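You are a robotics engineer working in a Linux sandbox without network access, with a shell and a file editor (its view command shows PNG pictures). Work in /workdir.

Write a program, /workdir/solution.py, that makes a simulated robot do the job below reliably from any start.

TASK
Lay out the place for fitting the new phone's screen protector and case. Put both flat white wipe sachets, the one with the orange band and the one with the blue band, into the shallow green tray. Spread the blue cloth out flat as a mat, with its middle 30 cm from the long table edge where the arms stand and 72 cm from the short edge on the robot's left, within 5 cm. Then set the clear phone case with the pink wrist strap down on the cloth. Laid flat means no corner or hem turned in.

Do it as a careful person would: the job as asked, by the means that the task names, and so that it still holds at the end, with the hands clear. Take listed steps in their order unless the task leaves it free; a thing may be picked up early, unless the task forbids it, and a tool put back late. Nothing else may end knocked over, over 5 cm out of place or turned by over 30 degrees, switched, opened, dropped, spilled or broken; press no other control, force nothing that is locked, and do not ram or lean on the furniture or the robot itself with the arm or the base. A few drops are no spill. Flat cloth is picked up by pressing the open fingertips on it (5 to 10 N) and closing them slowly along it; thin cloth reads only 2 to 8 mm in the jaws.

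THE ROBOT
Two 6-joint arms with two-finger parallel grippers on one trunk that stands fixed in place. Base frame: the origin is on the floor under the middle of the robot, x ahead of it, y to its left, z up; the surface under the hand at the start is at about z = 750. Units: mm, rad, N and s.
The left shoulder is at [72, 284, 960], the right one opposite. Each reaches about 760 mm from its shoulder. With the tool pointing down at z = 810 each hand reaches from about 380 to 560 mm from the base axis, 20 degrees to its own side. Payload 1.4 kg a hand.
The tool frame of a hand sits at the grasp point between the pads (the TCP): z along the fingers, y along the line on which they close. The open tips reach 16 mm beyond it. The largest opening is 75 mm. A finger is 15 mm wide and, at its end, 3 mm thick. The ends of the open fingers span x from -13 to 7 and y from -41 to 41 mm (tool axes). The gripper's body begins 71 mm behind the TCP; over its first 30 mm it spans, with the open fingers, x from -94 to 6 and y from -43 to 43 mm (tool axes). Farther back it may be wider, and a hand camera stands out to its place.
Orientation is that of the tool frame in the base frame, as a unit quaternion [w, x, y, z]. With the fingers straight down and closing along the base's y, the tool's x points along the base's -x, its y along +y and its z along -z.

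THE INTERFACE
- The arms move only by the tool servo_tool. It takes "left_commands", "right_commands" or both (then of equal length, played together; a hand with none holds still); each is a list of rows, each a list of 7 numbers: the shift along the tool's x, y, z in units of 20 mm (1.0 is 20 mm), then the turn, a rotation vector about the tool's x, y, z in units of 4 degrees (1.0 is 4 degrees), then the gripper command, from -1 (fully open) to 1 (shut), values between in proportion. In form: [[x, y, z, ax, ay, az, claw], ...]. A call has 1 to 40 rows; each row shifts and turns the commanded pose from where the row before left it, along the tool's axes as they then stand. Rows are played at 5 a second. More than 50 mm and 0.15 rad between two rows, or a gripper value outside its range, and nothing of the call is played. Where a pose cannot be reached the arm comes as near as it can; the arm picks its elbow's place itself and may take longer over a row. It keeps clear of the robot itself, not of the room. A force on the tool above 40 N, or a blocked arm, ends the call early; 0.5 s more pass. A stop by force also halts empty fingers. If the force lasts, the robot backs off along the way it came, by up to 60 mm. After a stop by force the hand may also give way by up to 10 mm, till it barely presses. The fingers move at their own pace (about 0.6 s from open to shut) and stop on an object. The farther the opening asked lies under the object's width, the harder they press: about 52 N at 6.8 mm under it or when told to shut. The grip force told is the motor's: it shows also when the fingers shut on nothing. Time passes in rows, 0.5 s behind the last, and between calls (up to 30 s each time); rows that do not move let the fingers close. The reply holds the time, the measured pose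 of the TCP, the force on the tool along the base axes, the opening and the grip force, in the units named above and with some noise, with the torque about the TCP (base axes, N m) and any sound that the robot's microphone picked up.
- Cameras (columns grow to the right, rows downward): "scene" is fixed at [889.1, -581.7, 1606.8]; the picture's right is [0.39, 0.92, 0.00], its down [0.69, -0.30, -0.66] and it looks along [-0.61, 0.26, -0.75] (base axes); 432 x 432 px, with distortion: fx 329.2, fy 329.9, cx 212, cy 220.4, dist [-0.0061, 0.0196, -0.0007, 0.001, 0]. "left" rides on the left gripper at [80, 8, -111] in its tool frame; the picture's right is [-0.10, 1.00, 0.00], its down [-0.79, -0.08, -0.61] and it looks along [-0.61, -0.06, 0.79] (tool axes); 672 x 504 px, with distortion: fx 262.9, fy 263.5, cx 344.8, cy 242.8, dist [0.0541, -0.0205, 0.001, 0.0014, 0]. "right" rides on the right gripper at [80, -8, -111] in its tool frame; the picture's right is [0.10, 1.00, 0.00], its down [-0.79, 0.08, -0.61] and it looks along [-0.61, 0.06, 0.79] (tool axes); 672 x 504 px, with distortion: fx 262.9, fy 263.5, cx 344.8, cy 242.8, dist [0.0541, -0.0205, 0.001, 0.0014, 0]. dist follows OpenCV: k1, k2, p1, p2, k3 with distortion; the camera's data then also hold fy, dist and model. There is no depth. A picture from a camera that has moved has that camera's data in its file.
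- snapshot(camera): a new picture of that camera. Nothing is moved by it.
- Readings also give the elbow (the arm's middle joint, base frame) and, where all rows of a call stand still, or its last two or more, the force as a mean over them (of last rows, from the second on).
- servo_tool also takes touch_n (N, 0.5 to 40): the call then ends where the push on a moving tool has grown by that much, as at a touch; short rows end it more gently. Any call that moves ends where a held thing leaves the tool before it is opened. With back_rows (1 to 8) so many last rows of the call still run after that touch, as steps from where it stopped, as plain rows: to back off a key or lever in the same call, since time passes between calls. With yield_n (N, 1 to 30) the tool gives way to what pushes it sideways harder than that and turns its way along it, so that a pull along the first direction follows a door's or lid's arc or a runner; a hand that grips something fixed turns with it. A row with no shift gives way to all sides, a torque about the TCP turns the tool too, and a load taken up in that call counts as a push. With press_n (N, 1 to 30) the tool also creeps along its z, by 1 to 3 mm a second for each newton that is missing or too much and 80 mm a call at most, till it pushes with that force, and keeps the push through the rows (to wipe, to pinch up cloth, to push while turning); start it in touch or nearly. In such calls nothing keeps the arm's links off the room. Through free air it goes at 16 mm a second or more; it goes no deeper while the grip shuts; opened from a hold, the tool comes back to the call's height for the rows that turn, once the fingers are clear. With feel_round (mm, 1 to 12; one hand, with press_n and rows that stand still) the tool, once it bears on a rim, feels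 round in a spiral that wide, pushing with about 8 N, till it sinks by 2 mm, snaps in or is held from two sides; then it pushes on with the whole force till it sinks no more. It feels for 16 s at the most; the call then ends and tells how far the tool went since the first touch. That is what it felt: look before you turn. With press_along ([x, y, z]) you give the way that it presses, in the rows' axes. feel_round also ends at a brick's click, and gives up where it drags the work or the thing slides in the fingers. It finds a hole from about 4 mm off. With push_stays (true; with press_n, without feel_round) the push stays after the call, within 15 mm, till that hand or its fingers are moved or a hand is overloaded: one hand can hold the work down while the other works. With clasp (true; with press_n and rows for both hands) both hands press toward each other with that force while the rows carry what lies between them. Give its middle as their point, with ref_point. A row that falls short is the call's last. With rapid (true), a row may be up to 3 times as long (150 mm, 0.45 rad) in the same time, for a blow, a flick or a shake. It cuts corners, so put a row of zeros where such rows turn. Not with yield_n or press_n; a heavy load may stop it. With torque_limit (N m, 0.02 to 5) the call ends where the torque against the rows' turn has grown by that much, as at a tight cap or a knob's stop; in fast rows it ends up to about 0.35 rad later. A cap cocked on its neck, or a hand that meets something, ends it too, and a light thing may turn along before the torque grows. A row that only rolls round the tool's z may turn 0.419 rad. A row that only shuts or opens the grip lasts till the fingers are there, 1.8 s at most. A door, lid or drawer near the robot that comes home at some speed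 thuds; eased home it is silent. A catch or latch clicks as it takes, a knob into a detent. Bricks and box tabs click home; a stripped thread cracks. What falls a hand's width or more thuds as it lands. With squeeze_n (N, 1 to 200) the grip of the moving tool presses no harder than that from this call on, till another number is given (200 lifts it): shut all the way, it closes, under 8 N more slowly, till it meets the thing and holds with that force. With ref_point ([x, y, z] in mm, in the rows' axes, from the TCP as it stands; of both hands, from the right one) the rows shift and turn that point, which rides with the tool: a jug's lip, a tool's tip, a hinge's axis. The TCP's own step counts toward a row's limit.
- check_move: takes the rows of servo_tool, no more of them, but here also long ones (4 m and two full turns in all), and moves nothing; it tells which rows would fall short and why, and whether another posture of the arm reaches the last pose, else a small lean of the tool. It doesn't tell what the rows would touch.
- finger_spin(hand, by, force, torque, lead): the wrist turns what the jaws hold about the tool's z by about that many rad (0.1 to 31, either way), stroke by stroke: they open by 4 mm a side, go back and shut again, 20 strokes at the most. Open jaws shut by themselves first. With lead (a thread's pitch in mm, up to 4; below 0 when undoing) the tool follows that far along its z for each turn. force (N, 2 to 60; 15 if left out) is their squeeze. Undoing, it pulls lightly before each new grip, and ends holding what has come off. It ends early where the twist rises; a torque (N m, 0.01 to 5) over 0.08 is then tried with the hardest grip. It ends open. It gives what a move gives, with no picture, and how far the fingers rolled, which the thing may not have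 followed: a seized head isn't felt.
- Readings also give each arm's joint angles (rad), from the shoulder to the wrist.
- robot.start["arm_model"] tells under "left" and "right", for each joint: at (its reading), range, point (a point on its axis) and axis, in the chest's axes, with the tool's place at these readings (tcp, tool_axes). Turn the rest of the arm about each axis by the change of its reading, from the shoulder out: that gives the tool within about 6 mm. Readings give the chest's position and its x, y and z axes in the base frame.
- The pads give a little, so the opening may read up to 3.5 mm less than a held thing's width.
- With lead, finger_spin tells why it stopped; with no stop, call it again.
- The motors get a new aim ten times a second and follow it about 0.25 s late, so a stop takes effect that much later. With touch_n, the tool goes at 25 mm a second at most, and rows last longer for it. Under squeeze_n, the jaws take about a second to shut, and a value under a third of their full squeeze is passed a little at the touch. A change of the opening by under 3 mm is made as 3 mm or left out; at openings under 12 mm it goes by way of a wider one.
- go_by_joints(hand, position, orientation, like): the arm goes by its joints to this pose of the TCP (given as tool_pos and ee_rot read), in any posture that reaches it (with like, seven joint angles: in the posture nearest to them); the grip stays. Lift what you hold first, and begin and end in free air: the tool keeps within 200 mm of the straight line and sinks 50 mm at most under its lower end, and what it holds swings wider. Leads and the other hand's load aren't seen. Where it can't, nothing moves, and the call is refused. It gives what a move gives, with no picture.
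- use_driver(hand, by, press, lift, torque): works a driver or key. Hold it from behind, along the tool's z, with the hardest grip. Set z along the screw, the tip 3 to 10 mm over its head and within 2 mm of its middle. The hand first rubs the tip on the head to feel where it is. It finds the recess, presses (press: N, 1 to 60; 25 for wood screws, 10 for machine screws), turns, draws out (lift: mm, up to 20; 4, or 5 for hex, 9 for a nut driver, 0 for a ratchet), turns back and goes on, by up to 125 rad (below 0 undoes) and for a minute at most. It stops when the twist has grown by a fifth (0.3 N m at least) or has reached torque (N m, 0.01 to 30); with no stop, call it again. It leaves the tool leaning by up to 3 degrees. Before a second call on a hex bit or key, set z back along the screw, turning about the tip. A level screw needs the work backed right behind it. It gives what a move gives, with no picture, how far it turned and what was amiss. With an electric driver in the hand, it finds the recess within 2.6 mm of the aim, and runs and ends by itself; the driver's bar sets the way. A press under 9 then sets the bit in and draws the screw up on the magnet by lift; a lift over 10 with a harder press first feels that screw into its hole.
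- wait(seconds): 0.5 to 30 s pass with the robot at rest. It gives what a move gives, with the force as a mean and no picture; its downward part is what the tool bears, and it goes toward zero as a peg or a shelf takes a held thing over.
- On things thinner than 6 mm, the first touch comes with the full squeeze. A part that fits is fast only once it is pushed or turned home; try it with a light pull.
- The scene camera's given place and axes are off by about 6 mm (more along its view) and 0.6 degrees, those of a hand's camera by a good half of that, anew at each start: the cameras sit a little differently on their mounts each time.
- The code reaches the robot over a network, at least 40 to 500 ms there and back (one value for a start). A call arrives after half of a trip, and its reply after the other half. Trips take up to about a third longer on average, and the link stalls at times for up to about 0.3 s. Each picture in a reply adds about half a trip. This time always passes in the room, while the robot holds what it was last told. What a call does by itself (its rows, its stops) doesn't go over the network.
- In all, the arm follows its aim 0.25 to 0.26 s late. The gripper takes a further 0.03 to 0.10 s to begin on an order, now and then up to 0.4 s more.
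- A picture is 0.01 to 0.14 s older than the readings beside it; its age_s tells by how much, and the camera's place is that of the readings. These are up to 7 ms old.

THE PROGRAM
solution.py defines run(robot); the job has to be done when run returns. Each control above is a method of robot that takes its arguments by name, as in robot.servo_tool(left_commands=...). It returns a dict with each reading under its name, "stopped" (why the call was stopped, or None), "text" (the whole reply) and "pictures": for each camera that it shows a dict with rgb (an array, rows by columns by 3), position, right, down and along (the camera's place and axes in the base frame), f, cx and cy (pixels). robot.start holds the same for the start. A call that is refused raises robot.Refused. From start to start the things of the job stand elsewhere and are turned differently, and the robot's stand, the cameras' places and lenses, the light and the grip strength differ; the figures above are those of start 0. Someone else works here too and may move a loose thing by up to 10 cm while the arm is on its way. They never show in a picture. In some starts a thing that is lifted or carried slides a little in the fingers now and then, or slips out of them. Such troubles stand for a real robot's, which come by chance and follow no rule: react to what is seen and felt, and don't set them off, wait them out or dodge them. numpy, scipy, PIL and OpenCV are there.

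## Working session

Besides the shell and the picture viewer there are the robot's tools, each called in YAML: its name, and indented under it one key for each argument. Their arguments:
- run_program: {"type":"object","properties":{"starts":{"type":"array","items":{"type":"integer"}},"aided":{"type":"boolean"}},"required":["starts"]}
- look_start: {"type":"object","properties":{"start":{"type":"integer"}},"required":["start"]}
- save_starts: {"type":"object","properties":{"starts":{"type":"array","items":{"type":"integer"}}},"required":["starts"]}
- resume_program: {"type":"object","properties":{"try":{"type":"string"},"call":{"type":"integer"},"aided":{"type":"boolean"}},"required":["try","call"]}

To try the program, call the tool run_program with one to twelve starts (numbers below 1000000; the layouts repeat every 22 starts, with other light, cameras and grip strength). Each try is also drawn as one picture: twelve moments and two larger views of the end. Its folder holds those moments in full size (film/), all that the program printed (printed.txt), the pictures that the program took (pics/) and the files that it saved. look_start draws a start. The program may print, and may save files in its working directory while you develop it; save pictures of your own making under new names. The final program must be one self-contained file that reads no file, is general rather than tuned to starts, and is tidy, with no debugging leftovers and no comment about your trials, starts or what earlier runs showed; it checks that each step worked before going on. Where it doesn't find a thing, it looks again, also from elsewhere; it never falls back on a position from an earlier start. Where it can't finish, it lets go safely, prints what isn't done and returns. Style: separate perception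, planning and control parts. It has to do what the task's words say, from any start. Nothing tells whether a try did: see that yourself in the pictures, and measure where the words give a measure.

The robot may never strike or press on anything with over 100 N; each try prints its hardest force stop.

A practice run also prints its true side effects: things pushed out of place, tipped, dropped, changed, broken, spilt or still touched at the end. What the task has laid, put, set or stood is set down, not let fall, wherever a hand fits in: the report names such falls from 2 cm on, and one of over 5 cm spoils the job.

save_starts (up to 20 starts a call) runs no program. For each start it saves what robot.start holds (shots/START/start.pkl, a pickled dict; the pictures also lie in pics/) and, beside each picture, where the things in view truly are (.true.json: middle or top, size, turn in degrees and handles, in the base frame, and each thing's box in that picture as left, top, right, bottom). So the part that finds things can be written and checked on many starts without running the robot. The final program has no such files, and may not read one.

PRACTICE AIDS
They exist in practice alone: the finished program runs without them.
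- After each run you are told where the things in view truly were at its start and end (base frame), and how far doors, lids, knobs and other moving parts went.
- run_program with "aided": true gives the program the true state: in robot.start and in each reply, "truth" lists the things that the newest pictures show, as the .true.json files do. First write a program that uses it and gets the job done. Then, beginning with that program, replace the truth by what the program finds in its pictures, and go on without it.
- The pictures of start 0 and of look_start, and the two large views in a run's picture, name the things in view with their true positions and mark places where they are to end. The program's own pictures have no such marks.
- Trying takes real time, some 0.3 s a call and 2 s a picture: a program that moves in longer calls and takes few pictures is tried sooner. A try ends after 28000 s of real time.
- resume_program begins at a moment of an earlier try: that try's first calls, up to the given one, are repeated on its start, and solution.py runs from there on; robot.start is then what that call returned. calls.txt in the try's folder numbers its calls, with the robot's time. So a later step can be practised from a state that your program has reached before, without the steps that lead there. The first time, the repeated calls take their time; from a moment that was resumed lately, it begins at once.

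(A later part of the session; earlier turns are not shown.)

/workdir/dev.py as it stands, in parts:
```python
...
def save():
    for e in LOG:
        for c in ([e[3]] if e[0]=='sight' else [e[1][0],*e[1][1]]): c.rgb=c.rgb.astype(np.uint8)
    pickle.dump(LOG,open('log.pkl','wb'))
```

```bash
cd /workdir && sed -n 1130,1469p solution.py
```

```text
        scene = scene or self.overview()
        for pose in self.candidates(scene, kind, kind.sure):
            return pose
        doubtful = self.candidates(scene, kind, kind.least)
        sweep = [arm.chain.base + radius * heading(np.sign(arm.chain.base[1]) * swing)
                 for swing, radius in ((-0.7, 340), (0.2, 300), (-0.3, 410), (1.1, 300)) for arm in self.arms]
        if all(arm.taken_at is None for arm in self.arms):
            for place in doubtful[:1] + sweep:
                arm = self.nearest_arm(place)
                camera = self.look_down(arm, place)
                for guess in self.candidates(arm.corrected(camera), kind, kind.sure if kind is CLOTH else kind.least):
                    if (pose := arm.sight(camera, kind, guess)) is not None:
                        return pose
        for pose in doubtful:
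            return pose
        self.not_there = [spot for spot in self.not_there if spot[0] is not kind]
        raise Setback(f"the {kind.name} was not found")

    def pose_of(self, kind):
        if kind not in self.poses:
            self.poses[kind] = self.find(kind)
        return self.poses[kind]

    def look_again(self, arm, camera, kind):
        """Bring a thing's pose up to date from a hand's picture; it is forgotten if the thing is not in it."""
        expected = self.pose_of(kind)
        pose = arm.sight(camera, kind, expected)
        if pose is None:
            del self.poses[kind]
            return False
        if kind is TRAY:
            self.poses.update((sachet, carried(self.poses[sachet], expected, pose))
                              for sachet in SACHETS if sachet in self.poses and self.in_tray(sachet))
        self.poses[kind] = pose
        return True

    def others(self, kind):
        return [(other, pose) for other, pose in self.poses.items() if other is not kind]

    def survey(self):
        """Find the things, bring the scene camera into line with the hands, and find the table's corner."""
        scene = self.overview()
        on_table = np.array([self.find(kind, scene) for kind in (TRAY, CLOTH, CASE)])
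        tray, rough = on_table[0], scan_table([scene], on_table[:, :2])
        arm = self.nearest_arm(to_world(rough, [200, -170]))
        camera = self.look_down(arm, tray)
        tray_from_hand = arm.sight(camera, TRAY, tray)
        views = [arm.corrected(camera)]
        for spot, yaw in (([280, -130], 20), ([130, -200], 90)):
            camera = self.look_down(arm, to_world(rough, spot), rough[2] + yaw * DEG)
            arm.sight(camera, TRAY, tray)
            views.append(arm.corrected(camera))
        scene = self.overview()
        if tray_from_hand is None or distance(self.find(TRAY, scene), tray) > 12:
            raise Setback("the tray is not where it was expected")
        shift = np.array([*(tray_from_hand - tray)[:2], 0])
        self.scene_shift += shift
        scene = scene.moved(np.eye(3), 0, shift)
        self.corner = refine_corner(scene, scan_table([scene, *views], on_table[:, :2]))
        self.mat = mat_place(self.corner)
        self.poses = {kind: self.find(kind, scene) for kind in KINDS}

    # Taking and setting down

    def feasible(self, arm, tools, opening):
        stops = [] if arm.taken_at is not None else [arm.chain.above(tools[0], LOOK_HIGH)]
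        for tool in tools:
            above = at_height(tool, CARRY_HEIGHT)
            stops += [above, tool, above] if tool[2] < above[2] else [tool]
        return arm.can_visit(stops, opening)

    def choose(self, options, opening, arms=None):
        """The arm and the tool poses of the best option that the robot can carry out."""
        def doubt(arm, tool):
            tried = sum(distance(tool, old) < 40 and twist(tool, old) < 0.15 for old in self.grips)
            at_hand = distance(tool, arm.tool) < 120 and abs(wrap(tool[3] - arm.tool[3])) < 0.6
            return 2 * tried - at_hand
        ranked = cheapest((cost + doubt(arm, tools[0]), (arm, tools))
                          for arm in arms or self.arms for cost, tools in options(arm.chain) if np.isfinite(cost))
        blocked = []
        for arm, tools in ranked[:150]:
            if not any(tools[0] is grip for grip in blocked):
                self.park(but=arm)
                if self.feasible(arm, tools, opening):
                    return arm, tools
                if not self.feasible(arm, tools[:1], opening):
                    blocked.append(tools[0])
        raise OutOfReach("no hand can reach it")

    def approach(self, kind, options, opening):
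        """Bring a hand just over its grip on a thing, which is measured anew on the way down."""
        arm, height = None, LOOK_HIGH
        for _ in range(9):
            pose = self.pose_of(kind)
            if arm is None:
                planned = pose
                arm, tools = self.choose(lambda chain: options(chain, planned), opening)
                if distance(tools[0], arm.tool) > 40 or twist(tools[0], arm.tool) > 0.3:
                    height = LOOK_HIGH
            grip = follow(tools[0], planned, pose)
            arm.travel(arm.chain.above(grip, height), opening, within=12 if height == LOOK_HIGH else 5)
            if not self.look_again(arm, arm.camera(), kind):
                self.not_there.append((kind, pose))
                self.grips.append(grip)
                raise Setback(f"the {kind.name} is not where it was expected")
            pose = self.poses[kind]
            grip = follow(tools[0], planned, pose)
            shifted = distance(pose, planned) > 12 or abs(wrap(pose[2] - planned[2])) > 0.15
            if shifted or not self.feasible(arm, [grip, *tools[1:]], opening):
                arm = None
            elif height == LOOK_LOW and distance(grip, arm.tool) < 8 and abs(arm.height - height) < 10:
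                return arm, [grip, *tools[1:]]
            height = LOOK_LOW
        raise Setback(f"the hand did not settle over the {kind.name}")

    def lift(self, arm, pick):
        self.grips.append(pick)
        arm.taken_at = pick
        arm.rise(CARRY_HEIGHT, 6.0)

    def set_down(self, arm, place):
        arm.touch_down(place, LIGHT_PRESS)
        arm.set_fingers([min(arm.width + 13, OPEN)] * 4)
        arm.taken_at = None
        arm.rise(55, 10.0)

    def slide(self, arm, kind, start, waypoint, goal):
        """Press the fingertips on a flat thing and draw it to a goal."""
        pose = self.poses.pop(kind)
        end = np.array([*(start[:2] + goal - pose[:2]), *start[2:]])
        self.grips.append(start)
        arm.touch_down(start, SLIDE_PRESS)
        arm.slide([waypoint, end] if distance(start, end) > 90 else [end], SLIDE_PRESS)
        arm.rise(55, 10.0)
        self.poses[kind] = np.array([*goal, pose[2]])

    def recover(self):
        """After a setback, put back what a hand may still hold, and lift the hands."""
        for arm in self.arms:
            if arm.taken_at is not None:
                with contextlib.suppress(Setback, self.robot.Refused):
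                    arm.move(arm.chain.above(arm.taken_at, max(arm.height, CARRY_HEIGHT)), 15.0)
            if arm.taken_at is not None:
                self.set_down(arm, at_height(arm.tool, 12))
            arm.rise(55, 10.0)

    # The sachets

    def in_tray(self, kind):
        return gap(self.pose_of(TRAY), TRAY_HALF - [26, 24], self.pose_of(kind)[:2]) < 0

    def draw_out(self, kind):
        """Slide a sachet that no hand can take to a place where one can."""
        def options(chain, pose):
            return slide_options(chain, kind, pose, goals[0], 0, self.others(kind), self.corner) if goals else []
        chains = [arm.chain for arm in self.arms]
        goals = cheapest(free_places(chains, self.pose_of(kind), self.pose_of(TRAY), self.others(kind), self.corner))
        try:
            arm, (start, waypoint, _) = self.approach(kind, options, 0)
        except OutOfReach:
            self.not_there.append((kind, self.poses.pop(kind)))
            raise
        self.slide(arm, kind, start, waypoint, goals[0])

    def put_sachet(self, kind):
        def others():
            return [pose for other, pose in self.others(kind) if other in SACHETS]

        def options(chain, pose):
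            return sachet_options(chain, pose, self.pose_of(TRAY), others(), self.others(kind), self.corner)

        def slots(chain):
            return [(cost + tipping_cost(pick, tool), [tool])
                    for cost, tool in slot_options(chain, self.pose_of(TRAY), others())]
        tray = self.pose_of(TRAY)
        try:
            arm, (pick, place) = self.approach(kind, options, OPEN)
        except OutOfReach:
            self.draw_out(kind)
            arm, (pick, place) = self.approach(kind, options, OPEN)
        sachet = self.poses.pop(kind)
        arm.touch_down(at_height(pick, -4), SACHET_PRESS)
        arm.set_fingers([*np.linspace(71, 43, 8), 0, 0, 0], squeeze_n=SQUEEZE)
        self.lift(arm, pick)
        if abs(arm.width - grip_width(pick, sachet)) > 5:
            raise Setback(f"the {kind.name} was not gripped")
        for _ in range(4):
            behind = tray[:2] - 35 * heading(place[3])
            arm.move(np.array([*behind, TABLE_Z + LOOK_HIGH, *place[3:]]), 15.0, within=12)
            seen = self.look_again(arm, arm.camera(), TRAY)
            expected, tray = tray, self.pose_of(TRAY)
            place = follow(place, expected, tray)
            if seen and distance(tray, expected) < 35 and self.feasible(arm, [place], 0):
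                break
            _, (place,) = self.choose(slots, 0, [arm])
        else:
            raise Setback("the tray was not seen under the hand")
        arm.move(at_height(place, CARRY_HEIGHT), 10.0, within=5)
        self.set_down(arm, at_height(place, 4))
        self.poses[kind] = carried(sachet, pick[[0, 1, 3]], place[[0, 1, 3]])

    def check_tray(self, sachets):
        arm = self.nearest_arm(self.pose_of(TRAY))
        camera = self.look_down(arm, self.pose_of(TRAY))
        for kind in (TRAY, *sachets):
            self.look_again(arm, camera, kind)
        for kind in sachets:
            if not self.in_tray(kind):
                raise Setback(f"the {kind.name} is not seen in the tray")

    def fill_tray(self):
        for count, kind in enumerate(SACHETS, 1):
            missing = not self.in_tray(kind)
            if missing:
                self.put_sachet(kind)
            if missing or count == len(SACHETS):
                self.check_tray(SACHETS[:count])

    # The cloth

    def check_flat(self, arm):
        scene = self.overview()
        if any(has_bare_corner(scene, pose) for pose in self.candidates(scene, CLOTH, CLOTH.least)[:1]):
            camera = self.look_down(arm, self.pose_of(CLOTH))
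            if self.look_again(arm, camera, CLOTH) and has_bare_corner(arm.corrected(camera), self.poses[CLOTH]):
                raise Setback("a corner of the cloth is turned in")

    def cloth_error(self, scene):
        """How far the cloth is from its place, judged mostly in the scene picture, like the table's edges."""
        cloth = self.pose_of(CLOTH)
        for pose in self.candidates(scene, CLOTH, CLOTH.least)[:1]:
            if distance(pose, cloth) < 35:
                self.mat = mat_place(self.corner) + 0.85 * (cloth - pose)[:2]
        return distance(cloth, self.mat)

    def cloth_has_strayed(self):
        return distance(self.pose_of(CLOTH), self.mat) > 32 and self.cloth_error(self.overview()) > 32

    def lay_cloth(self):
        def options(chain, pose):
            return slide_options(chain, CLOTH, pose, self.mat, CLOTH_OPENING, self.others(CLOTH), self.corner)
        if self.case_on_cloth() and not self.cloth_has_strayed():
            return
        for allowed in (14, 14, 20, 30):
            scene = self.overview()
            arm, (start, waypoint, _) = self.approach(CLOTH, options, CLOTH_OPENING)
            if self.clear_spot is None:
                self.clear_spot = self.pose_of(CLOTH)[:2]
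            if self.cloth_error(scene) < allowed:
                self.check_flat(arm)
                return
            self.slide(arm, CLOTH, start, waypoint, self.mat)
        raise Setback("the cloth does not come to its place")

    # The case

    def case_on_cloth(self):
        return CASE in self.poses and distance(self.poses[CASE], self.pose_of(CLOTH)) < 42

    def carry_case(self, goals, on_to_cloth):
        def options(chain, pose):
            return case_options(chain, pose, sheets(scene, pose), goals)
        scene = self.overview()
        arm, (pick, up, over, place) = self.approach(CASE, options, CASE_OPENING)
        case = self.poses.pop(CASE)
        arm.touch_down(pick, LIGHT_PRESS)
        arm.set_fingers([20, 14, 14])
        arm.press(LIGHT_PRESS)
        arm.set_fingers([0] * 5, squeeze_n=SQUEEZE)
        self.lift(arm, pick)
        if arm.width < 0.3:
            raise Setback("the case was not gripped")
        arm.move(up, 15.0, within=20)
        arm.move(over, 22.0, within=12)
        arm.move(at_height(place, CARRY_HEIGHT), 12.0)
        cloth = self.pose_of(CLOTH)
        if on_to_cloth and (seen := arm.sight(arm.camera(), CLOTH, cloth)) is not None:
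            place[:2] += (seen - cloth)[:2]
            self.poses[CLOTH] = seen
            if distance(seen, cloth) > 30:
                raise Setback("the cloth has been moved")
            arm.move(at_height(place, CARRY_HEIGHT), 8.0, within=6)
        self.set_down(arm, at_height(place, 3))
        self.poses[CASE] = carried(case, pick[[0, 1, 3]], place[[0, 1, 3]])

    def set_case(self):
        self.pose_of(CASE)
        if self.cloth_has_strayed():
            self.lay_cloth()
        if not self.case_on_cloth():
            goals = list(places_on_cloth(self.pose_of(CLOTH), self.clear_spot))
            try:
                self.carry_case(goals, True)
            except OutOfReach:
                chains = [arm.chain for arm in self.arms]
                halfway = list(staging_places(chains, self.clear_spot, goals, self.others(CASE), self.corner))
                self.carry_case(halfway, False)
                self.carry_case(goals, True)
        arm = self.nearest_arm(self.pose_of(CLOTH))
        camera = self.look_down(arm, self.pose_of(CLOTH))
        for kind in (CASE, CLOTH):
            self.look_again(arm, camera, kind)
        if not self.case_on_cloth():
            raise Setback("the case is not seen on the cloth")

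    # All steps

    def attempt(self, step, tries):
        for _ in range(tries):
            try:
                step()
                return True
            except Exception as trouble:    # whatever went wrong, the hands have to let go safely
                print(f"Setback: {trouble}")
                with contextlib.suppress(Setback, self.robot.Refused):
                    self.recover()
        return False

    def work(self):
        """Go through the steps in their order until a round finds nothing left to do. Returns what is not done."""
        steps = {"both sachets in the tray": (self.fill_tray, 20),
                 "the cloth flat at its place": (self.lay_cloth, 8),
                 "the case on the cloth": (self.set_case, 10)}
        if not self.attempt(self.survey, 4):
            return list(steps)
        for _ in range(4):
            handled = len(self.grips)
            for index, (step, tries) in enumerate(steps.values()):
                if not self.attempt(step, tries):
                    return list(steps)[index:]
            if len(self.grips) == handled:
                return []
        return ["the last check"]


def run(robot):
    job = Job(robot)
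    undone = job.work()
    job.attempt(job.park, 2)
    print("Not done: " + "; ".join(undone) if undone else "The job is done.")
```

```bash
cd /workdir && cut -c1-150 runs/041_start2214/calls.txt | head -120; ls runs/041_start2214/pics | grep png | head -80
```

```text
1 2.3 s servo_tool
2 6.2 s servo_tool
3 6.7 s snapshot
4 12.4 s servo_tool
5 13.9 s wait
6 14.4 s snapshot
7 23.4 s servo_tool
8 26.9 s servo_tool
9 28.5 s wait
10 29.0 s snapshot
11 36.6 s servo_tool
12 40.0 s servo_tool
13 41.5 s wait
14 42.1 s snapshot
15 47.8 s servo_tool
16 50.0 s servo_tool
17 51.5 s wait
18 52.0 s snapshot
19 56.4 s servo_tool
20 58.5 s servo_tool
21 59.9 s wait
22 60.4 s snapshot
23 65.5 s servo_tool
24 68.6 s servo_tool
25 70.1 s wait
26 70.7 s snapshot
27 76.0 s servo_tool
28 77.5 s wait
29 78.0 s snapshot
30 80.0 s servo_tool
31 81.6 s wait
32 82.0 s snapshot
33 85.7 s servo_tool
34 87.4 s wait
35 87.9 s snapshot
36 92.2 s servo_tool
37 92.7 s snapshot
38 101.8 s servo_tool
39 103.4 s wait
40 103.9 s snapshot
41 108.6 s servo_tool
42 112.1 s servo_tool
43 113.7 s wait
44 114.3 s snapshot
45 122.7 s servo_tool
46 124.3 s wait
47 124.8 s snapshot
48 133.8 s servo_tool
49 137.3 s servo_tool
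50 138.9 s wait
51 139.5 s snapshot
52 147.0 s servo_tool
53 150.6 s servo_tool
54 152.1 s wait
55 152.6 s snapshot
56 158.3 s servo_tool
57 160.3 s servo_tool
58 161.9 s wait
59 162.4 s snapshot
60 166.7 s servo_tool
61 168.7 s servo_tool
62 170.2 s wait
63 170.7 s snapshot
64 176.3 s servo_tool
65 179.5 s servo_tool
66 181.0 s wait
67 181.6 s snapshot
68 185.3 s check_move
69 189.4 s servo_tool
70 191.0 s wait
71 191.5 s snapshot
72 192.4 s check_move
73 193.9 s servo_tool
74 195.3 s servo_tool
75 196.9 s wait
76 197.4 s snapshot
77 198.3 s check_move
78 200.4 s servo_tool
79 202.4 s servo_tool
80 205.9 s servo_tool
81 208.5 s servo_tool
82 210.1 s servo_tool
83 213.7 s servo_tool
84 215.1 s wait
85 215.7 s snapshot
86 216.6 s check_move
87 219.0 s servo_tool
88 220.3 s servo_tool
89 222.5 s servo_tool
90 224.4 s servo_tool
91 226.2 s servo_tool
92 228.2 s servo_tool
93 230.5 s servo_tool
94 232.0 s servo_tool
95 234.0 s servo_tool
96 235.6 s wait
97 236.1 s snapshot
98 239.5 s servo_tool
99 240.0 s snapshot
100 245.6 s servo_tool
101 247.2 s wait
102 247.7 s snapshot
103 253.6 s servo_tool
104 254.1 s snapshot
105 259.6 s servo_tool
106 261.1 s wait
107 261.6 s snapshot
108 266.9 s servo_tool
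109 270.4 s servo_tool
110 271.9 s wait
111 272.4 s snapshot
112 274.3 s check_move
113 276.4 s servo_tool
114 277.9 s wait
115 278.5 s snapshot
116 279.3 s check_move
117 280.8 s servo_tool
118 282.4 s wait
119 282.9 s snapshot
120 283.7 s check_move
000_left.png
000_right.png
000_scene.png
004_scene.png
008_right.png
014_left.png
019_right.png
025_left.png
030_right.png
035_left.png
040_left.png
044_left.png
048_left.png
050_scene.png
054_left.png
059_right.png
063_right.png
068_left.png
073_right.png
078_left.png
083_right.png
088_left.png
093_left.png
098_left.png
109_left.png
122_left.png
125_scene.png
128_right.png
131_scene.png
134_right.png
139_left.png
143_left.png
147_left.png
158_left.png
171_left.png
173_scene.png
177_right.png
182_right.png
194_scene.png
198_right.png
202_right.png
207_right.png
213_right.png
218_right.png
222_right.png
234_scene.png
238_right.png
242_right.png
247_scene.png
248_scene.png
249_scene.png
253_left.png
257_left.png
278_scene.png
282_right.png
286_right.png
302_right.png
315_right.png
319_left.png
323_right.png
```

```bash
cd /workdir && python - <<'E'
from PIL import Image, ImageDraw
import glob
d='runs/041_start2214/pics/'
names=['004_scene','008_right','014_left','019_right','025_left','030_right','035_left','040_left','044_left','054_left','068_left','088_left']
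W,H=448,336
im=Image.new('RGB',(W*3,H*4))
for i,n in enumerate(names):
    a=Image.open(d+n+'.png').convert('RGB'); a.thumbnail((W,H)); im.paste(a,(W*(i%3),H*(i//3)))
    ImageDraw.Draw(im).text((W*(i%3)+4,H*(i//3)+4),n,fill=(255,255,0))
im.save('/tmp/m2214.png')
a=Image.open(d+'004_scene.png').convert('RGB').crop((170,160,380,330)).resize((1050,850),Image.LANCZOS); a.save('/tmp/s2214.png')
E
sed -n 1075,1130p solution.py
```

```text
        return seen and seen.pose


# ----------------------------------------------------------------------- job

LOOK_HIGH, LOOK_LOW = 75.0, 30.0    # heights of the fingertips for the first and the last look at a thing
CARRY_HEIGHT = 40.0
SQUEEZE = 25.0
LIGHT_PRESS, SLIDE_PRESS, SACHET_PRESS = 2.5, 4.0, 10.0


class Job:
    def __init__(self, robot):
        self.robot = robot
        self.arms = [Arm(robot, side) for side in ("left", "right")]
        self.poses = {}                 # the last known pose of each kind of thing
        self.not_there = []             # (kind, pose) where a close look found nothing
        self.grips = []                 # the tool poses that were tried; a retry prefers others
        self.scene_shift = np.zeros(3)  # brings the scene camera into line with the hands
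        self.corner = self.mat = None   # the table's corner, and the place for the cloth as the hands find it
        self.clear_spot = None          # where the cloth lay at first

    # Looking

    def park(self, but=None):
        for arm in self.arms:
            rest = arm.chain.from_polar([210, np.sign(arm.chain.base[1]) * 0.15, TABLE_Z + 290, 0, 0.3, 0])
            if arm is not but and arm.taken_at is None and np.linalg.norm(arm.tool[:3] - rest[:3]) > 35:
                arm.travel(rest, arm.opening, within=30)

    def overview(self):
        """A scene picture with the free hands out of the way."""
        self.park()
        picture = self.robot.snapshot(camera="scene")["pictures"]["scene"]
        return Camera(picture).moved(np.eye(3), 0, self.scene_shift)

    def nearest_arm(self, place):
        return min(self.arms, key=lambda arm: distance(place, arm.chain.base))

    def look_down(self, arm, place, yaw=None):
        self.park(but=arm)
        arm.travel(arm.chain.lookout(place, yaw), 0, within=30)
        return arm.camera()

    def candidates(self, camera, kind, least):
        """Poses within the arms' reach at which a picture shows a thing with at least this score, the best first."""
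        def doubt(pose):
            return sum(kind is other and distance(pose, place) < 45 for other, place in self.not_there)
        found = kind.scan(TopView(camera, (440, -30), (400, 680), kind.cell, kind.height))
        scored = [(score * 0.6 ** doubt(pose), pose) for score, pose in found
                  if distance(pose, self.nearest_arm(pose).chain.base) < REACH]
        return cheapest((-score, pose) for score, pose in scored if score > least)

    def find(self, kind, scene=None):
        """Search the table for a thing: in the scene picture and, if that leaves doubt, with the hands' cameras."""
        scene = scene or self.overview()
```

View /tmp/m2214.png

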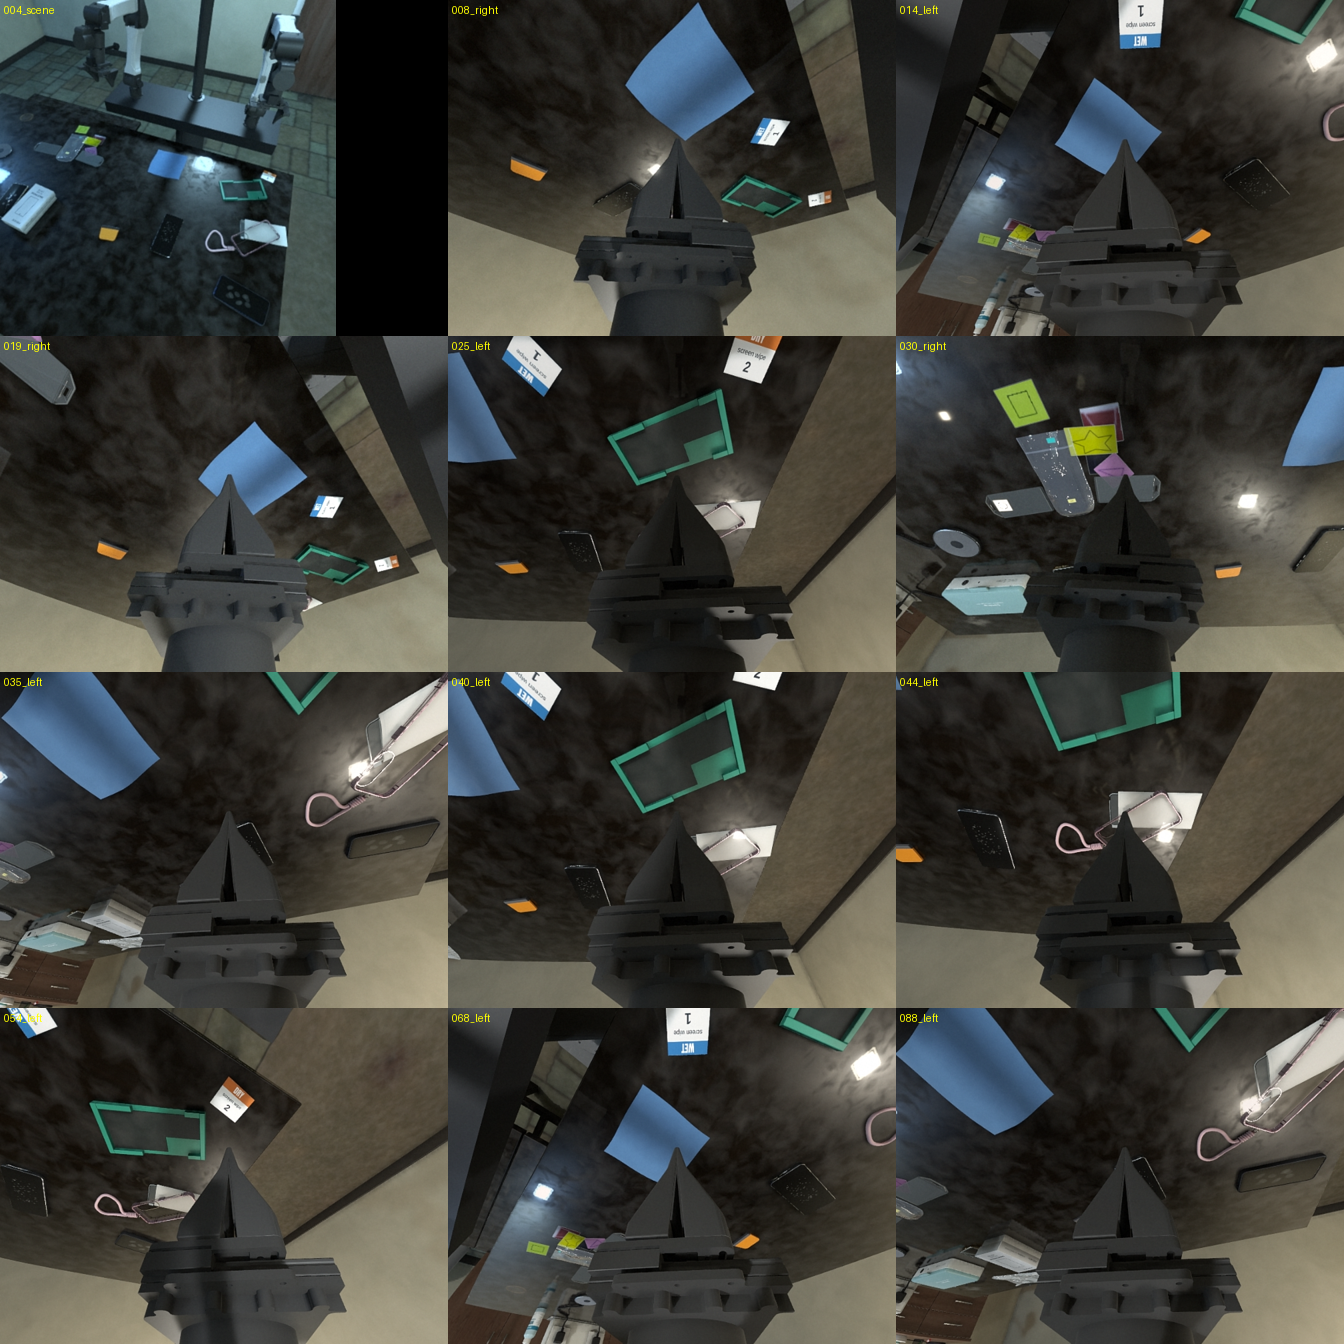

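View /tmp/s2214.png

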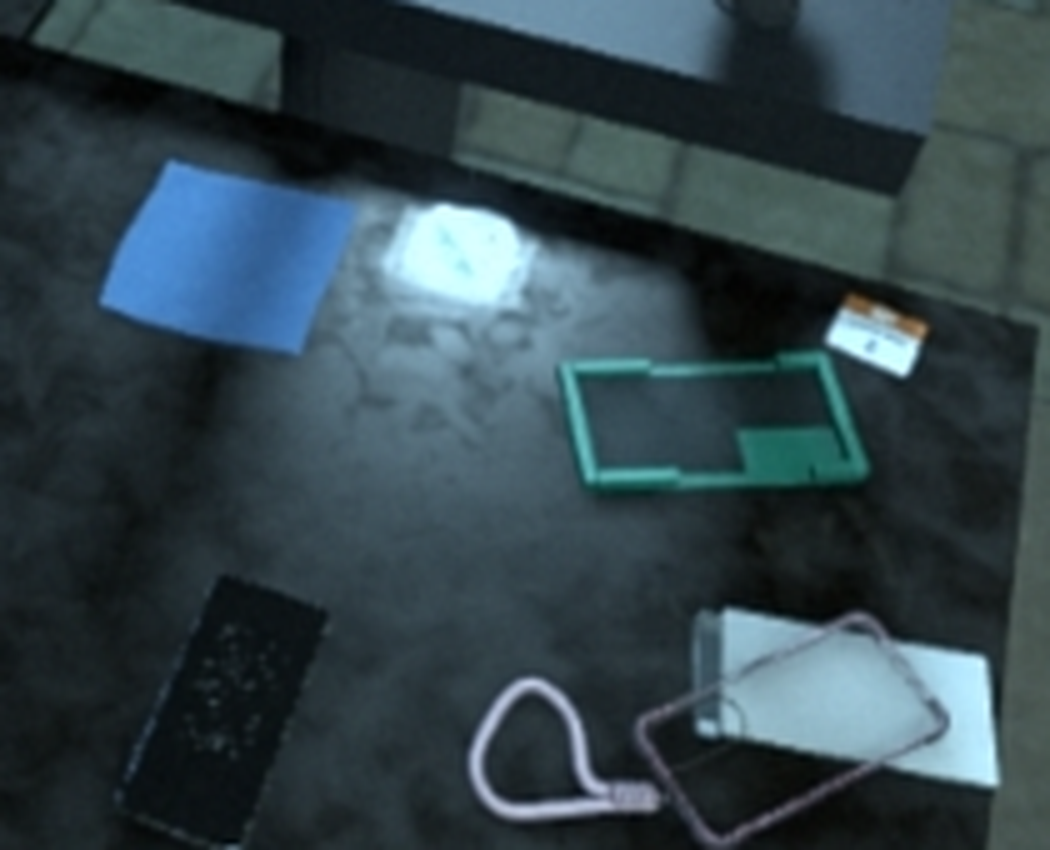

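```bash
cd /workdir && ls; ls runs/041_start2214/pics | grep -v png | head -5; cat runs/041_start2214/pics/004_scene.json | head -c 900; echo; sed -n 1,470p solution.py
```

```text
__pycache__
a.txt
b.txt
boxfit.py
build.sh
calib.py
cmpb.py
core.py
cp.py
cs.py
dbg.py
dev.py
dr.py
droptest.py
ed.py
ev1.py
ev2.py
ev3.py
ev4.py
ev5.py
ev6.py
ev7.py
ev8.py
fine.py
fit.py
fl.py
jl.py
kin.py
lay.py
lib.py
m.png
m1.png
m2.png
mont.py
mv.py
o1.txt
o2.txt
p.py
pics
pl1.py
pl2.py
pl3.py
pl4.py
pl5.py
q.py
runs
shots
show.py
sl.py
sm.sh
sol.py
solution.py
src
st.py
start0
tb.py
tc.py
truth.py
tv.py
v2.py
v3.py
wrapper.py
ws.py
000_left.json
000_right.json
000_scene.json
004_scene.json
008_right.json
{"position": [1056.0, 263.6, 1636.1], "right": [-0.3725, 0.928, 0.0], "down": [0.7249, 0.291, -0.6244], "along": [-0.5794, -0.2326, -0.7811], "f": 319.7, "cx": 212.0, "cy": 220.4, "fy": 320.3, "dist": [-0.0061, 0.0196, -0.0007, 0.001, 0], "model": "radial", "age_s": 0.035}
"""Lay out the place for fitting a phone's screen protector and case.

Both wipe sachets go into the tray, the cloth is slid flat to its place on the
table, and the clear case is set down on the cloth.

The file has four parts: perception, planning, control and the job itself.
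Units are mm and rad in the robot's base frame. A flat thing's pose is (x, y, yaw).
A tool pose is (x, y, z) of the fingertips, the yaw, the fingers' lean forwards and their lean to the left.
"""
import contextlib
import copy
import functools
import itertools
from collections import namedtuple
from dataclasses import dataclass
from typing import Callable

import cv2
import numpy as np
from scipy.ndimage import gaussian_filter1d, map_coordinates, maximum_filter1d, minimum_filter1d
from scipy.optimize import least_squares
from scipy.spatial.transform import Rotation

TABLE_Z, TABLE_THICKNESS = 750.0, 22.0
MAT_FROM_LONG_EDGE = 300.0
MAT_FROM_LEFT_EDGE = 720.0

# Half sizes along a thing's own x and y. A sachet's band and the case's strap lie at +y.
SACHET_HALF = np.array([27.5, 25.0])
TRAY_HALF = np.array([48.5, 92.5])
CLOTH_HALF = np.array([76.5, 76.5])
CASE_HALF = np.array([39.5, 83.5])

# The plate that carries the arms overhangs the table: its low and high corner.
PLATE = np.array([[-80.0, -425.0, 795.0], [168.0, 425.0, 862.0]])
TIP = np.array([-3.0, 0.0, 16.0])       # midway between the fingertips, in the tool frame
DOWN = np.diag([-1.0, 1.0, -1.0])       # the tool frame with the fingers straight down
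OPEN = 75.0
REACH = 740.0                           # from an arm's base
DEG = np.pi / 180


def turn(vector):
    """Rotation matrix of a rotation vector."""
    return cv2.Rodrigues(np.asarray(vector, float))[0]


def turn_vector(matrix):
    return Rotation.from_matrix(matrix).as_rotvec()


def tool_rotation(tool):
    return Rotation.from_euler("ZXY", [tool[3], tool[5], -tool[4]]).as_matrix() @ DOWN


def tool_pose(tcp, rotation):
    yaw, left, backwards = Rotation.from_matrix(rotation @ DOWN).as_euler("ZXY")
    return np.array([*(tcp + rotation @ TIP), yaw, -backwards, left])


def at_height(tool, height):
    return np.array([tool[0], tool[1], TABLE_Z + height, *tool[3:]])


def heading(angle):
    return np.array([np.cos(angle), np.sin(angle)])


def bearing(vector):
    return np.arctan2(vector[1], vector[0])


def wrap(angle, period=2 * np.pi):
    return (angle + period / 2) % period - period / 2


def distance(a, b):
    return np.linalg.norm(np.asarray(a)[..., :2] - np.asarray(b)[..., :2], axis=-1)


def twist(a, b):
    """The largest of the angles by which two tool poses differ."""
    return np.abs(wrap(a[3:] - b[3:])).max()


def to_world(pose, points):
    c, s = heading(pose[2])
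    return np.asarray(points, float) @ np.array([[c, s], [-s, c]]) + pose[:2]


def to_local(pose, points):
    c, s = heading(pose[2])
    return (np.asarray(points, float) - pose[:2]) @ np.array([[c, -s], [s, c]])


def gap(pose, half, points):
    """Distance of points from a rectangle, negative inside it."""
    beyond = np.abs(to_local(pose, points)) - half
    return np.linalg.norm(np.maximum(beyond, 0), axis=-1) + np.minimum(beyond.max(-1), 0)


def cheapest(options):
    """Options, given as (cost, option), from the cheapest on, without the impossible ones."""
    return [option for cost, option in sorted(options, key=lambda pair: pair[0]) if np.isfinite(cost)]


# ---------------------------------------------------------------- perception

EDGE_PIVOT = 250.0      # how far from the corner a rough estimate of the table's edges is best


def crosses_box(eye, points, box):
    """Whether the sight lines from points to the eye pass through a box."""
    rays = eye - points + 1e-6
    a, b = (box[0] - points) / rays, (box[1] - points) / rays
    enter, leave = np.minimum(a, b).max(-1), np.maximum(a, b).min(-1)
    return (enter < leave) & (enter < 1) & (leave > 0)


class Camera:
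    """One picture and the camera that took it; hand is (TCP, rotation, opening, holding) if it rides on one."""

    def __init__(self, picture, hand=None):
        self.rgb = np.asarray(picture["rgb"], np.float32)
        self.position = np.array(picture["position"], float)
        axes = np.array([picture["right"], picture["down"], picture["along"]], float).T
        self.axes = Rotation.from_matrix(axes).as_matrix()
        self.focal = np.array([picture["f"], picture.get("fy", picture["f"])])
        self.centre = np.array([picture["cx"], picture["cy"]])
        self.dist = np.array(picture.get("dist", np.zeros(5)), float)
        self.pivot, self.gripper = self.position, []
        if hand is not None:
            self.pivot, rotation, opening, holding = hand
            self.eye = (self.position - self.pivot) @ rotation
            self.tool_axes = rotation.T @ self.axes
            self.gripper = [np.array(box) for box in (
                [[-94, -50, -200], [14, 50, -68]],
                *[[[-35, -opening / 2, 6], [30, opening / 2, 21]]] * holding,
                *([[-12, s * (opening / 2 - 2), -71], [5, s * (opening / 2 + 6), 17]] for s in (-1, 1)),
                *([[-12, s * opening / 2, -71], [12, s * (opening / 2 + 20), -12]] for s in (-1, 1)))]

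    def moved(self, rotation, pivot, shift):
        camera = copy.copy(self)
        camera.axes = rotation @ self.axes
        camera.position = pivot + rotation @ (self.position - pivot) + shift
        return camera

    def corrected(self, error):
        """The camera of a hand whose reading is off by (tilt about x, tilt about y, height)."""
        return self.moved(turn([error[0], error[1], 0]), self.pivot, [0, 0, error[2]])

    def project(self, points):
        q = (points - self.position) @ self.axes
        depth = np.maximum(q[..., 2], 1.0)
        x, y = q[..., 0] / depth, q[..., 1] / depth
        r2 = x * x + y * y
        k1, k2, p1, p2, k3 = self.dist
        radial = 1 + r2 * (k1 + r2 * (k2 + r2 * k3))
        pixels = np.stack([x * radial + 2 * p1 * x * y + p2 * (r2 + 2 * x * x),
                           y * radial + p1 * (r2 + 2 * y * y) + 2 * p2 * x * y], -1)
        return np.where((r2 < 3.2)[..., None], pixels * self.focal + self.centre, -1e4)

    def sees(self, points, past_plate=False):
        """Which points lie in the picture, hidden neither by the gripper nor by the robot's plate."""
        pixels = self.project(points)
        seen = ((pixels > 2) & (pixels < np.array(self.rgb.shape[1::-1]) - 3)).all(-1)
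        if self.gripper:
            in_tool = (points - self.position) @ self.axes @ self.tool_axes.T + self.eye
            for box in self.gripper:
                seen &= ~crosses_box(self.eye, in_tool, box)
        return seen if past_plate else seen & ~crosses_box(self.position, points, PLATE)


class TopView:
    """A picture redrawn as a map of the table: rows run along x, columns along y."""

    def __init__(self, camera, centre, half, cell, height=0.0, yaw=0.0, past_plate=False):
        self.cell, self.frame = cell, np.array([centre[0], centre[1], yaw])
        self.half = np.broadcast_to(half, 2)
        steps = [np.arange(-h, h, cell) for h in self.half]
        self.xy = to_world(self.frame, np.stack(np.meshgrid(*steps, indexing="ij"), -1))
        points = np.dstack([self.xy, np.full(self.xy.shape[:2], TABLE_Z + height)])
        pixels = camera.project(points).astype(np.float32)
        self.seen = camera.sees(points, past_plate)
        smooth = cv2.GaussianBlur(camera.rgb, (0, 0), 0.6)
        self.rgb = cv2.remap(smooth, pixels[..., 0], pixels[..., 1], cv2.INTER_LINEAR)
        self.rgb[~self.seen] = 40

    def mean_over(self, values, region, reach, yaw):
        """For each cell, the mean of values over a region that is centred there and turned by yaw."""
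        n = int(reach / self.cell) + 1
        steps = (np.arange(-2 * n - 1, 2 * n + 1) + 0.5) * self.cell / 2
        local = to_local(np.array([0, 0, yaw]), np.stack(np.meshgrid(steps, steps, indexing="ij"), -1))
        kernel = region(local[..., 0], local[..., 1]).astype(np.float32)
        kernel = cv2.resize(kernel, (2 * n + 1, 2 * n + 1), interpolation=cv2.INTER_AREA)
        return cv2.filter2D(values, -1, kernel / kernel.sum(), borderType=cv2.BORDER_CONSTANT)

    def best_poses(self, score_at, yaws, count=3, apart=50.0):
        """The highest peaks of a score over places and yaws, as (score, pose)."""
        best = np.full(self.seen.shape, -np.inf)
        best_yaw = np.zeros(self.seen.shape)
        for yaw in yaws:
            score = score_at(yaw)
            best_yaw[score > best] = yaw
            best = np.maximum(best, score)
        found = []
        for _ in range(count):
            cell = np.unravel_index(best.argmax(), best.shape)
            found.append((best[cell], np.array([*self.xy[cell], best_yaw[cell]])))
            best[distance(self.xy, self.xy[cell]) < apart] = -np.inf
        return found


def logs(rgb):
    return np.moveaxis(np.log(np.maximum(rgb, 0) + 20), -1, 0)


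def brightness(rgb):
    return np.log(rgb.max(-1) + 20)


def blueness(rgb):
    r, g, b = logs(rgb)
    return np.minimum(b - r, 3 * (b - g))


def orangeness(rgb):
    r, g, b = logs(rgb)
    return np.minimum(r - b, 3 * (r - g))


def greenness(rgb):
    r, g, b = logs(rgb)
    return np.minimum(g - r, 2 * (g - b) + 0.4 * (g - r) + 0.1)


def pinkness(rgb):
    r, g, b = logs(rgb)
    return np.minimum(r + b - 2 * g, 2 * (r - g) + 0.05)


def band(half, inner, outer):
    """Region between two rectangles, given by how far they lie outside one of the half sizes."""
    def region(x, y):
        beyond = np.maximum(np.abs(x) - half[0], np.abs(y) - half[1])
        return (beyond > inner) & (beyond < outer)
    return region


def scan_sachet(view, colour):
    """A white field that stands out from the table, with a coloured band along one side."""
    light, tint = brightness(view.rgb), np.clip(colour(view.rgb), -0.1, 0.8)
    gaudy = np.ptp(logs(view.rgb), axis=0)
    around = band(SACHET_HALF, 5, 13)

    def field(x, y):
        return (np.abs(x) < 25) & (y > -23) & (y < 7)

    def stripe(x, y):
        return (np.abs(x) < 25) & (y > 12) & (y < 24)

    def beside(x, y):
        return around(x, y) & (y > 10)

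    def score(yaw):
        def mean(values, region):
            return view.mean_over(values, region, 58, yaw)
        white = mean(light, field)
        tinted = mean(tint, stripe) - np.maximum(mean(tint, beside), 0) - np.maximum(1.5 * mean(gaudy, field) - 0.12, 0)
        stands_out = np.clip(white - mean(light, around), 0, 1) * np.clip(white - 4.3, 0, 0.6) / 0.6
        return np.sqrt(np.clip(tinted, 0, None) * stands_out)
    return view.best_poses(score, np.arange(0, 360, 15) * DEG)


def scan_tray(view):
    """A green frame."""
    green = np.clip((greenness(view.rgb) - 0.08) / 0.3, 0, 1)

    def score(yaw):
        return (view.mean_over(green, band(TRAY_HALF, -9, 0), 125, yaw)
                - view.mean_over(green, band(TRAY_HALF, 5, 14), 125, yaw))
    return view.best_poses(score, np.arange(0, 180, 5) * DEG)


def scan_cloth(view):
    """A blue square that is bluer than what lies around it; hidden parts count for little."""
    blue = np.clip(blueness(view.rgb), 0.1, 0.45) * view.seen
    seen = view.seen.astype(np.float32)

    def score(yaw):
        def level(region):
            share = view.mean_over(seen, region, 130, yaw)
            return (view.mean_over(blue, region, 130, yaw) + 0.005) / (share + 0.05), share
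        (whole, share), (hem, _) = level(band(CLOTH_HALF, -99, 0)), level(band(CLOTH_HALF, -14, -2))
        outside = level(band(CLOTH_HALF, 3, 15))[0]
        return ((whole + hem) / 2 - outside) / 0.35 * np.clip(share, 0, 1) ** 0.25
    return view.best_poses(score, np.arange(0, 90, 5) * DEG)


def scan_case(view):
    """A thin pink outline, with the pink strap at one end."""
    pink = np.clip(pinkness(view.rgb), 0, 0.15) / 0.15
    strap = pink * np.clip(brightness(view.rgb) - 4.2, 0, 0.5) * 2

    def collar(x, y):
        return (np.hypot(x, y - CASE_HALF[1]) < 55) & (y > CASE_HALF[1] + 8)

    def score(yaw):
        def mean(values, region):
            return view.mean_over(values, region, 142, yaw)
        rim = mean(pink, band(CASE_HALF, -3.5, 3.5))
        flanks = np.maximum(mean(pink, band(CASE_HALF, -16, -8)), mean(pink, band(CASE_HALF, 8, 16)))
        return (rim - flanks) * (0.7 + np.minimum(3 * mean(strap, collar), 0.3))

    def strap_at_end(pose):     # the strap may also lie bunched beside or under its end
        near = distance(view.xy, to_world(pose, [0, CASE_HALF[1]])) < 75
        return (strap * pink ** 2)[near & (np.abs(gap(pose, CASE_HALF, view.xy)) > 9)].sum()
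    return [(peak, max(pose, pose - [0, 0, np.pi], key=strap_at_end))
            for peak, pose in view.best_poses(score, np.arange(0, 360, 5) * DEG)]


def sheets(camera, centre):
    """The places round a centre where white paper or blue cloth covers the table; glints are left out."""
    view = TopView(camera, centre, 140, 4.0, 3.0)
    covered = ((view.rgb.min(-1) > 110) | (blueness(view.rgb) > 0.4)).astype(np.uint8)
    return view.xy[cv2.morphologyEx(covered, cv2.MORPH_OPEN, np.ones((3, 3))) > 0]


def has_bare_corner(camera, cloth):
    """Whether a picture clearly shows the table where a corner of the cloth should lie."""
    view = TopView(camera, cloth, CLOTH_HALF + 20, 2.0, 1.0, cloth[2])
    clear, blue = cv2.erode(view.seen.astype(np.uint8), np.ones((15, 15))), blueness(view.rgb) > 0.15
    patches = [distance(view.xy, to_world(cloth, corner)) < 12 for corner in itertools.product((-58, 58), repeat=2)]
    return any(clear[patch].all() and blue[patch].mean() < 0.2 for patch in patches)


def edge_votes(view, table_yellow, expected):
    """Per cell, how much it looks like the table's long edge and like its left edge.

    The view's rows run away from the robot. The floor is yellower than the table and mostly lighter.
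    """
    width = int(round(9 / view.cell))
    r, g, b = np.moveaxis(cv2.blur(view.rgb, (2 * width + 1, 2 * width + 1)), -1, 0)
    plain = (np.abs(g - r) < 0.2 * g + 5) & (b - g < 0.2 * g + 5)
    usable = cv2.erode(plain.astype(np.uint8), np.ones((2 * width + 1,) * 2))
    usable &= cv2.erode(view.seen.astype(np.uint8), np.ones((4 * width + 1,) * 2), borderValue=0)
    floor = np.clip((g - b - table_yellow - 2) / 6, 0, 1) * np.clip((150 - g) / 30, 0, 1)
    votes = []
    for axis, outwards in ((0, -width), (1, width)):
        def step(values):
            return np.roll(values, -outwards, axis) - np.roll(values, outwards, axis)
        vote = np.clip(step(g - b) / 9, -0.5, 0.7) + np.clip(step(np.log(g + 20)) / 1.5, -0.1, 0.3)
        votes.append((vote - expected - 0.5 * np.roll(floor, 3 * outwards, axis)) * usable)
    return np.array(votes)


def corner_scores(cameras, centre, yaw, cell=7.0):
    """For each cell of a map turned by yaw, how well the table's two edges would fit if it were their corner."""
    votes = []
    for camera in cameras:
        view = TopView(camera, centre, (600, 700), cell, yaw=yaw, past_plate=True)
        if camera.gripper:      # at a flatter angle the table shines, and the foot of the wall comes into view
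            view.seen &= distance(view.xy, camera.position) < 1.3 * (camera.position[2] - TABLE_Z)
        r, g, b = view.rgb[view.seen & (distance(view.xy, centre) < 190)].T
        grey = np.abs(g - r) < 0.2 * g + 5
        weight, expected = (2.0, 0.1) if camera.gripper else (1.0, 0.0)
        votes.append(weight * edge_votes(view, np.percentile(np.append((g - b)[grey], 4), 75), expected))
    front, left = np.sum(votes, axis=0) * cell
    lengths = np.stack([np.cumsum(front, axis=1), np.cumsum(left[::-1], axis=0)[::-1]])
    return view, 500 * np.tanh(lengths / 500).sum(0)


def scan_table(cameras, on_table):
    """Roughly, the table's near left corner as a pose whose x points across the table."""
    found = []
    for yaw in np.arange(-70, 71, 2) * DEG:
        view, score = corner_scores(cameras, on_table.mean(0), yaw)
        corner, things = to_local(view.frame, view.xy), to_local(view.frame, on_table)
        margin = np.stack([things[:, 0].min() - corner[..., 0], corner[..., 1] - things[:, 1].max()])
        possible = (margin > 0).all(0) & (corner[..., 0] > to_local(view.frame, [0, 0])[0])
        score = np.where(possible, score - 0.4 * margin.sum(0), -np.inf)    # walls draw lines too, but farther out
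        found.append((score.max(), np.array([*view.xy.reshape(-1, 2)[score.argmax()], yaw])))
    return max(found, key=lambda pair: pair[0])[1]


def line_scores(camera, frame, height, slopes, offsets):
    """For lines close to a frame's x axis, in how many 45 mm pieces a sharp step in colour runs along them."""
    view = TopView(camera, to_world(frame, [450, 0]), (450, 105), 1.5, height, frame[2])
    pieces = np.sqrt(view.rgb).reshape(20, 30, -1, 3).mean(1)
    seen = minimum_filter1d(view.seen.reshape(20, 30, -1).all(1), 15, mode="constant")
    near, far = (np.roll(pieces, cells, 1) - np.roll(pieces, -cells, 1) for cells in (2, 6))
    step = np.linalg.norm(near - far / 3, axis=2)
    sharp = 3.8 * gaussian_filter1d(np.tanh(2 * step) * seen * (step >= maximum_filter1d(step, 5)), 1.5)
    piece = np.arange(20)
    beside = offsets[:, None] + slopes[:, None, None] * (45 * piece + 22.5 - EDGE_PIVOT)
    return map_coordinates(sharp, np.broadcast_arrays(piece, (beside + 105) / 1.5), order=1).sum(-1)


def refine_corner(camera, rough):
    """The table's corner from the two straight edges that a picture shows near a rough estimate."""
    slopes, offsets = np.arange(-4.5, 4.6, 0.1) * DEG, np.arange(-45.0, 46.0)
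    edges = []
    for frame, outwards in ((rough - [0, 0, np.pi / 2], -1), (rough, 1)):
        score = line_scores(camera, frame, 0, slopes, offsets)
        if outwards * to_local(frame, camera.position[:2])[1] > 0:      # the lower edge of the top shows as well
            score = 0.6 * (score + line_scores(camera, frame, -TABLE_THICKNESS, slopes, offsets))
        edges.append(score - (offsets / 20) ** 2)
    best = (np.max(edges, axis=2).sum(0) - (slopes / (3 * DEG)) ** 2).argmax()
    shift = offsets[np.argmax(edges, axis=2)[:, best]] - EDGE_PIVOT * slopes[best]
    return np.array([*to_world(rough, shift), rough[2] + slopes[best]])


def mat_place(corner):
    return to_world(corner, [MAT_FROM_LONG_EDGE, -MAT_FROM_LEFT_EDGE])


def outline(half, low, high, count=16, margin=0.1):
    """Points round a rectangle: x, y, outward normal, and the height of the silhouette
    where that side faces the camera and where it does not."""
    corners = half * np.array([[1, -1], [1, 1], [-1, 1], [-1, -1]])
    rows = []
    for a, b in zip(corners, np.roll(corners, -1, 0)):
        along = (b - a) / distance(a, b)
        rows += [[*(a + (b - a) * t), along[1], -along[0], low, high] for t in np.linspace(margin, 1 - margin, count)]
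    return np.array(rows)


def tray_outline():
    """The tray's long walls are cut down between the corners."""
    points = outline(TRAY_HALF, 0, 11.4, 24, 0.03)
    from_middle = np.abs(points[:, 1])
    points[from_middle < 28, 5] = 3.0
    return points[(from_middle < 28) | (from_middle > 70)]


def root_light(rgb):
    return np.sqrt(rgb.max(-1))


def root_green(rgb):
    return np.sqrt(rgb[..., 1]) - np.sqrt(rgb[..., 0])


def root_pink(rgb):
    return np.sqrt(rgb[..., 0]) - np.sqrt(rgb[..., 1])


@dataclass(eq=False)
class Kind:
    """How one of the job's things is searched for and then measured."""
    name: str
    half: np.ndarray
    scan: Callable              # searches a top view for it
    cell: float                 # the cell size of that view
    height: float               # the height over the table for which that view is drawn
    least: float                # the score from which a place is worth a closer look
    sure: float                 # the score from which a place counts without one
    outline: np.ndarray = None  # the points that the fit of a stiff thing follows
    contrast: Callable = None   # the picture channel in which that outline shows
    slack: float = None         # how far the real outline may be from it
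    share: float = None         # how much of it has to be found
    trust: float = None         # how well the fit shows the camera's tilt
    band: Callable = None       # the colour of a sachet's band


WET, DRY = (Kind(f"sachet with the {name} band", SACHET_HALF, functools.partial(scan_sachet, colour=colour),
                 3.0, 2.6, 0.1, 0.4, outline(SACHET_HALF, 0.5, 2.6), root_light, 0.7, 0.72, 0.2 * DEG, colour)
            for name, colour in (("blue", blueness), ("orange", orangeness)))
TRAY = Kind("tray", TRAY_HALF, scan_tray, 4.0, 8.0, 0.25, 0.4, tray_outline(), root_green, 1.0, 0.72, 0.3 * DEG)
CLOTH = Kind("cloth", CLOTH_HALF, scan_cloth, 4.0, 1.0, 0.2, 0.4)
```

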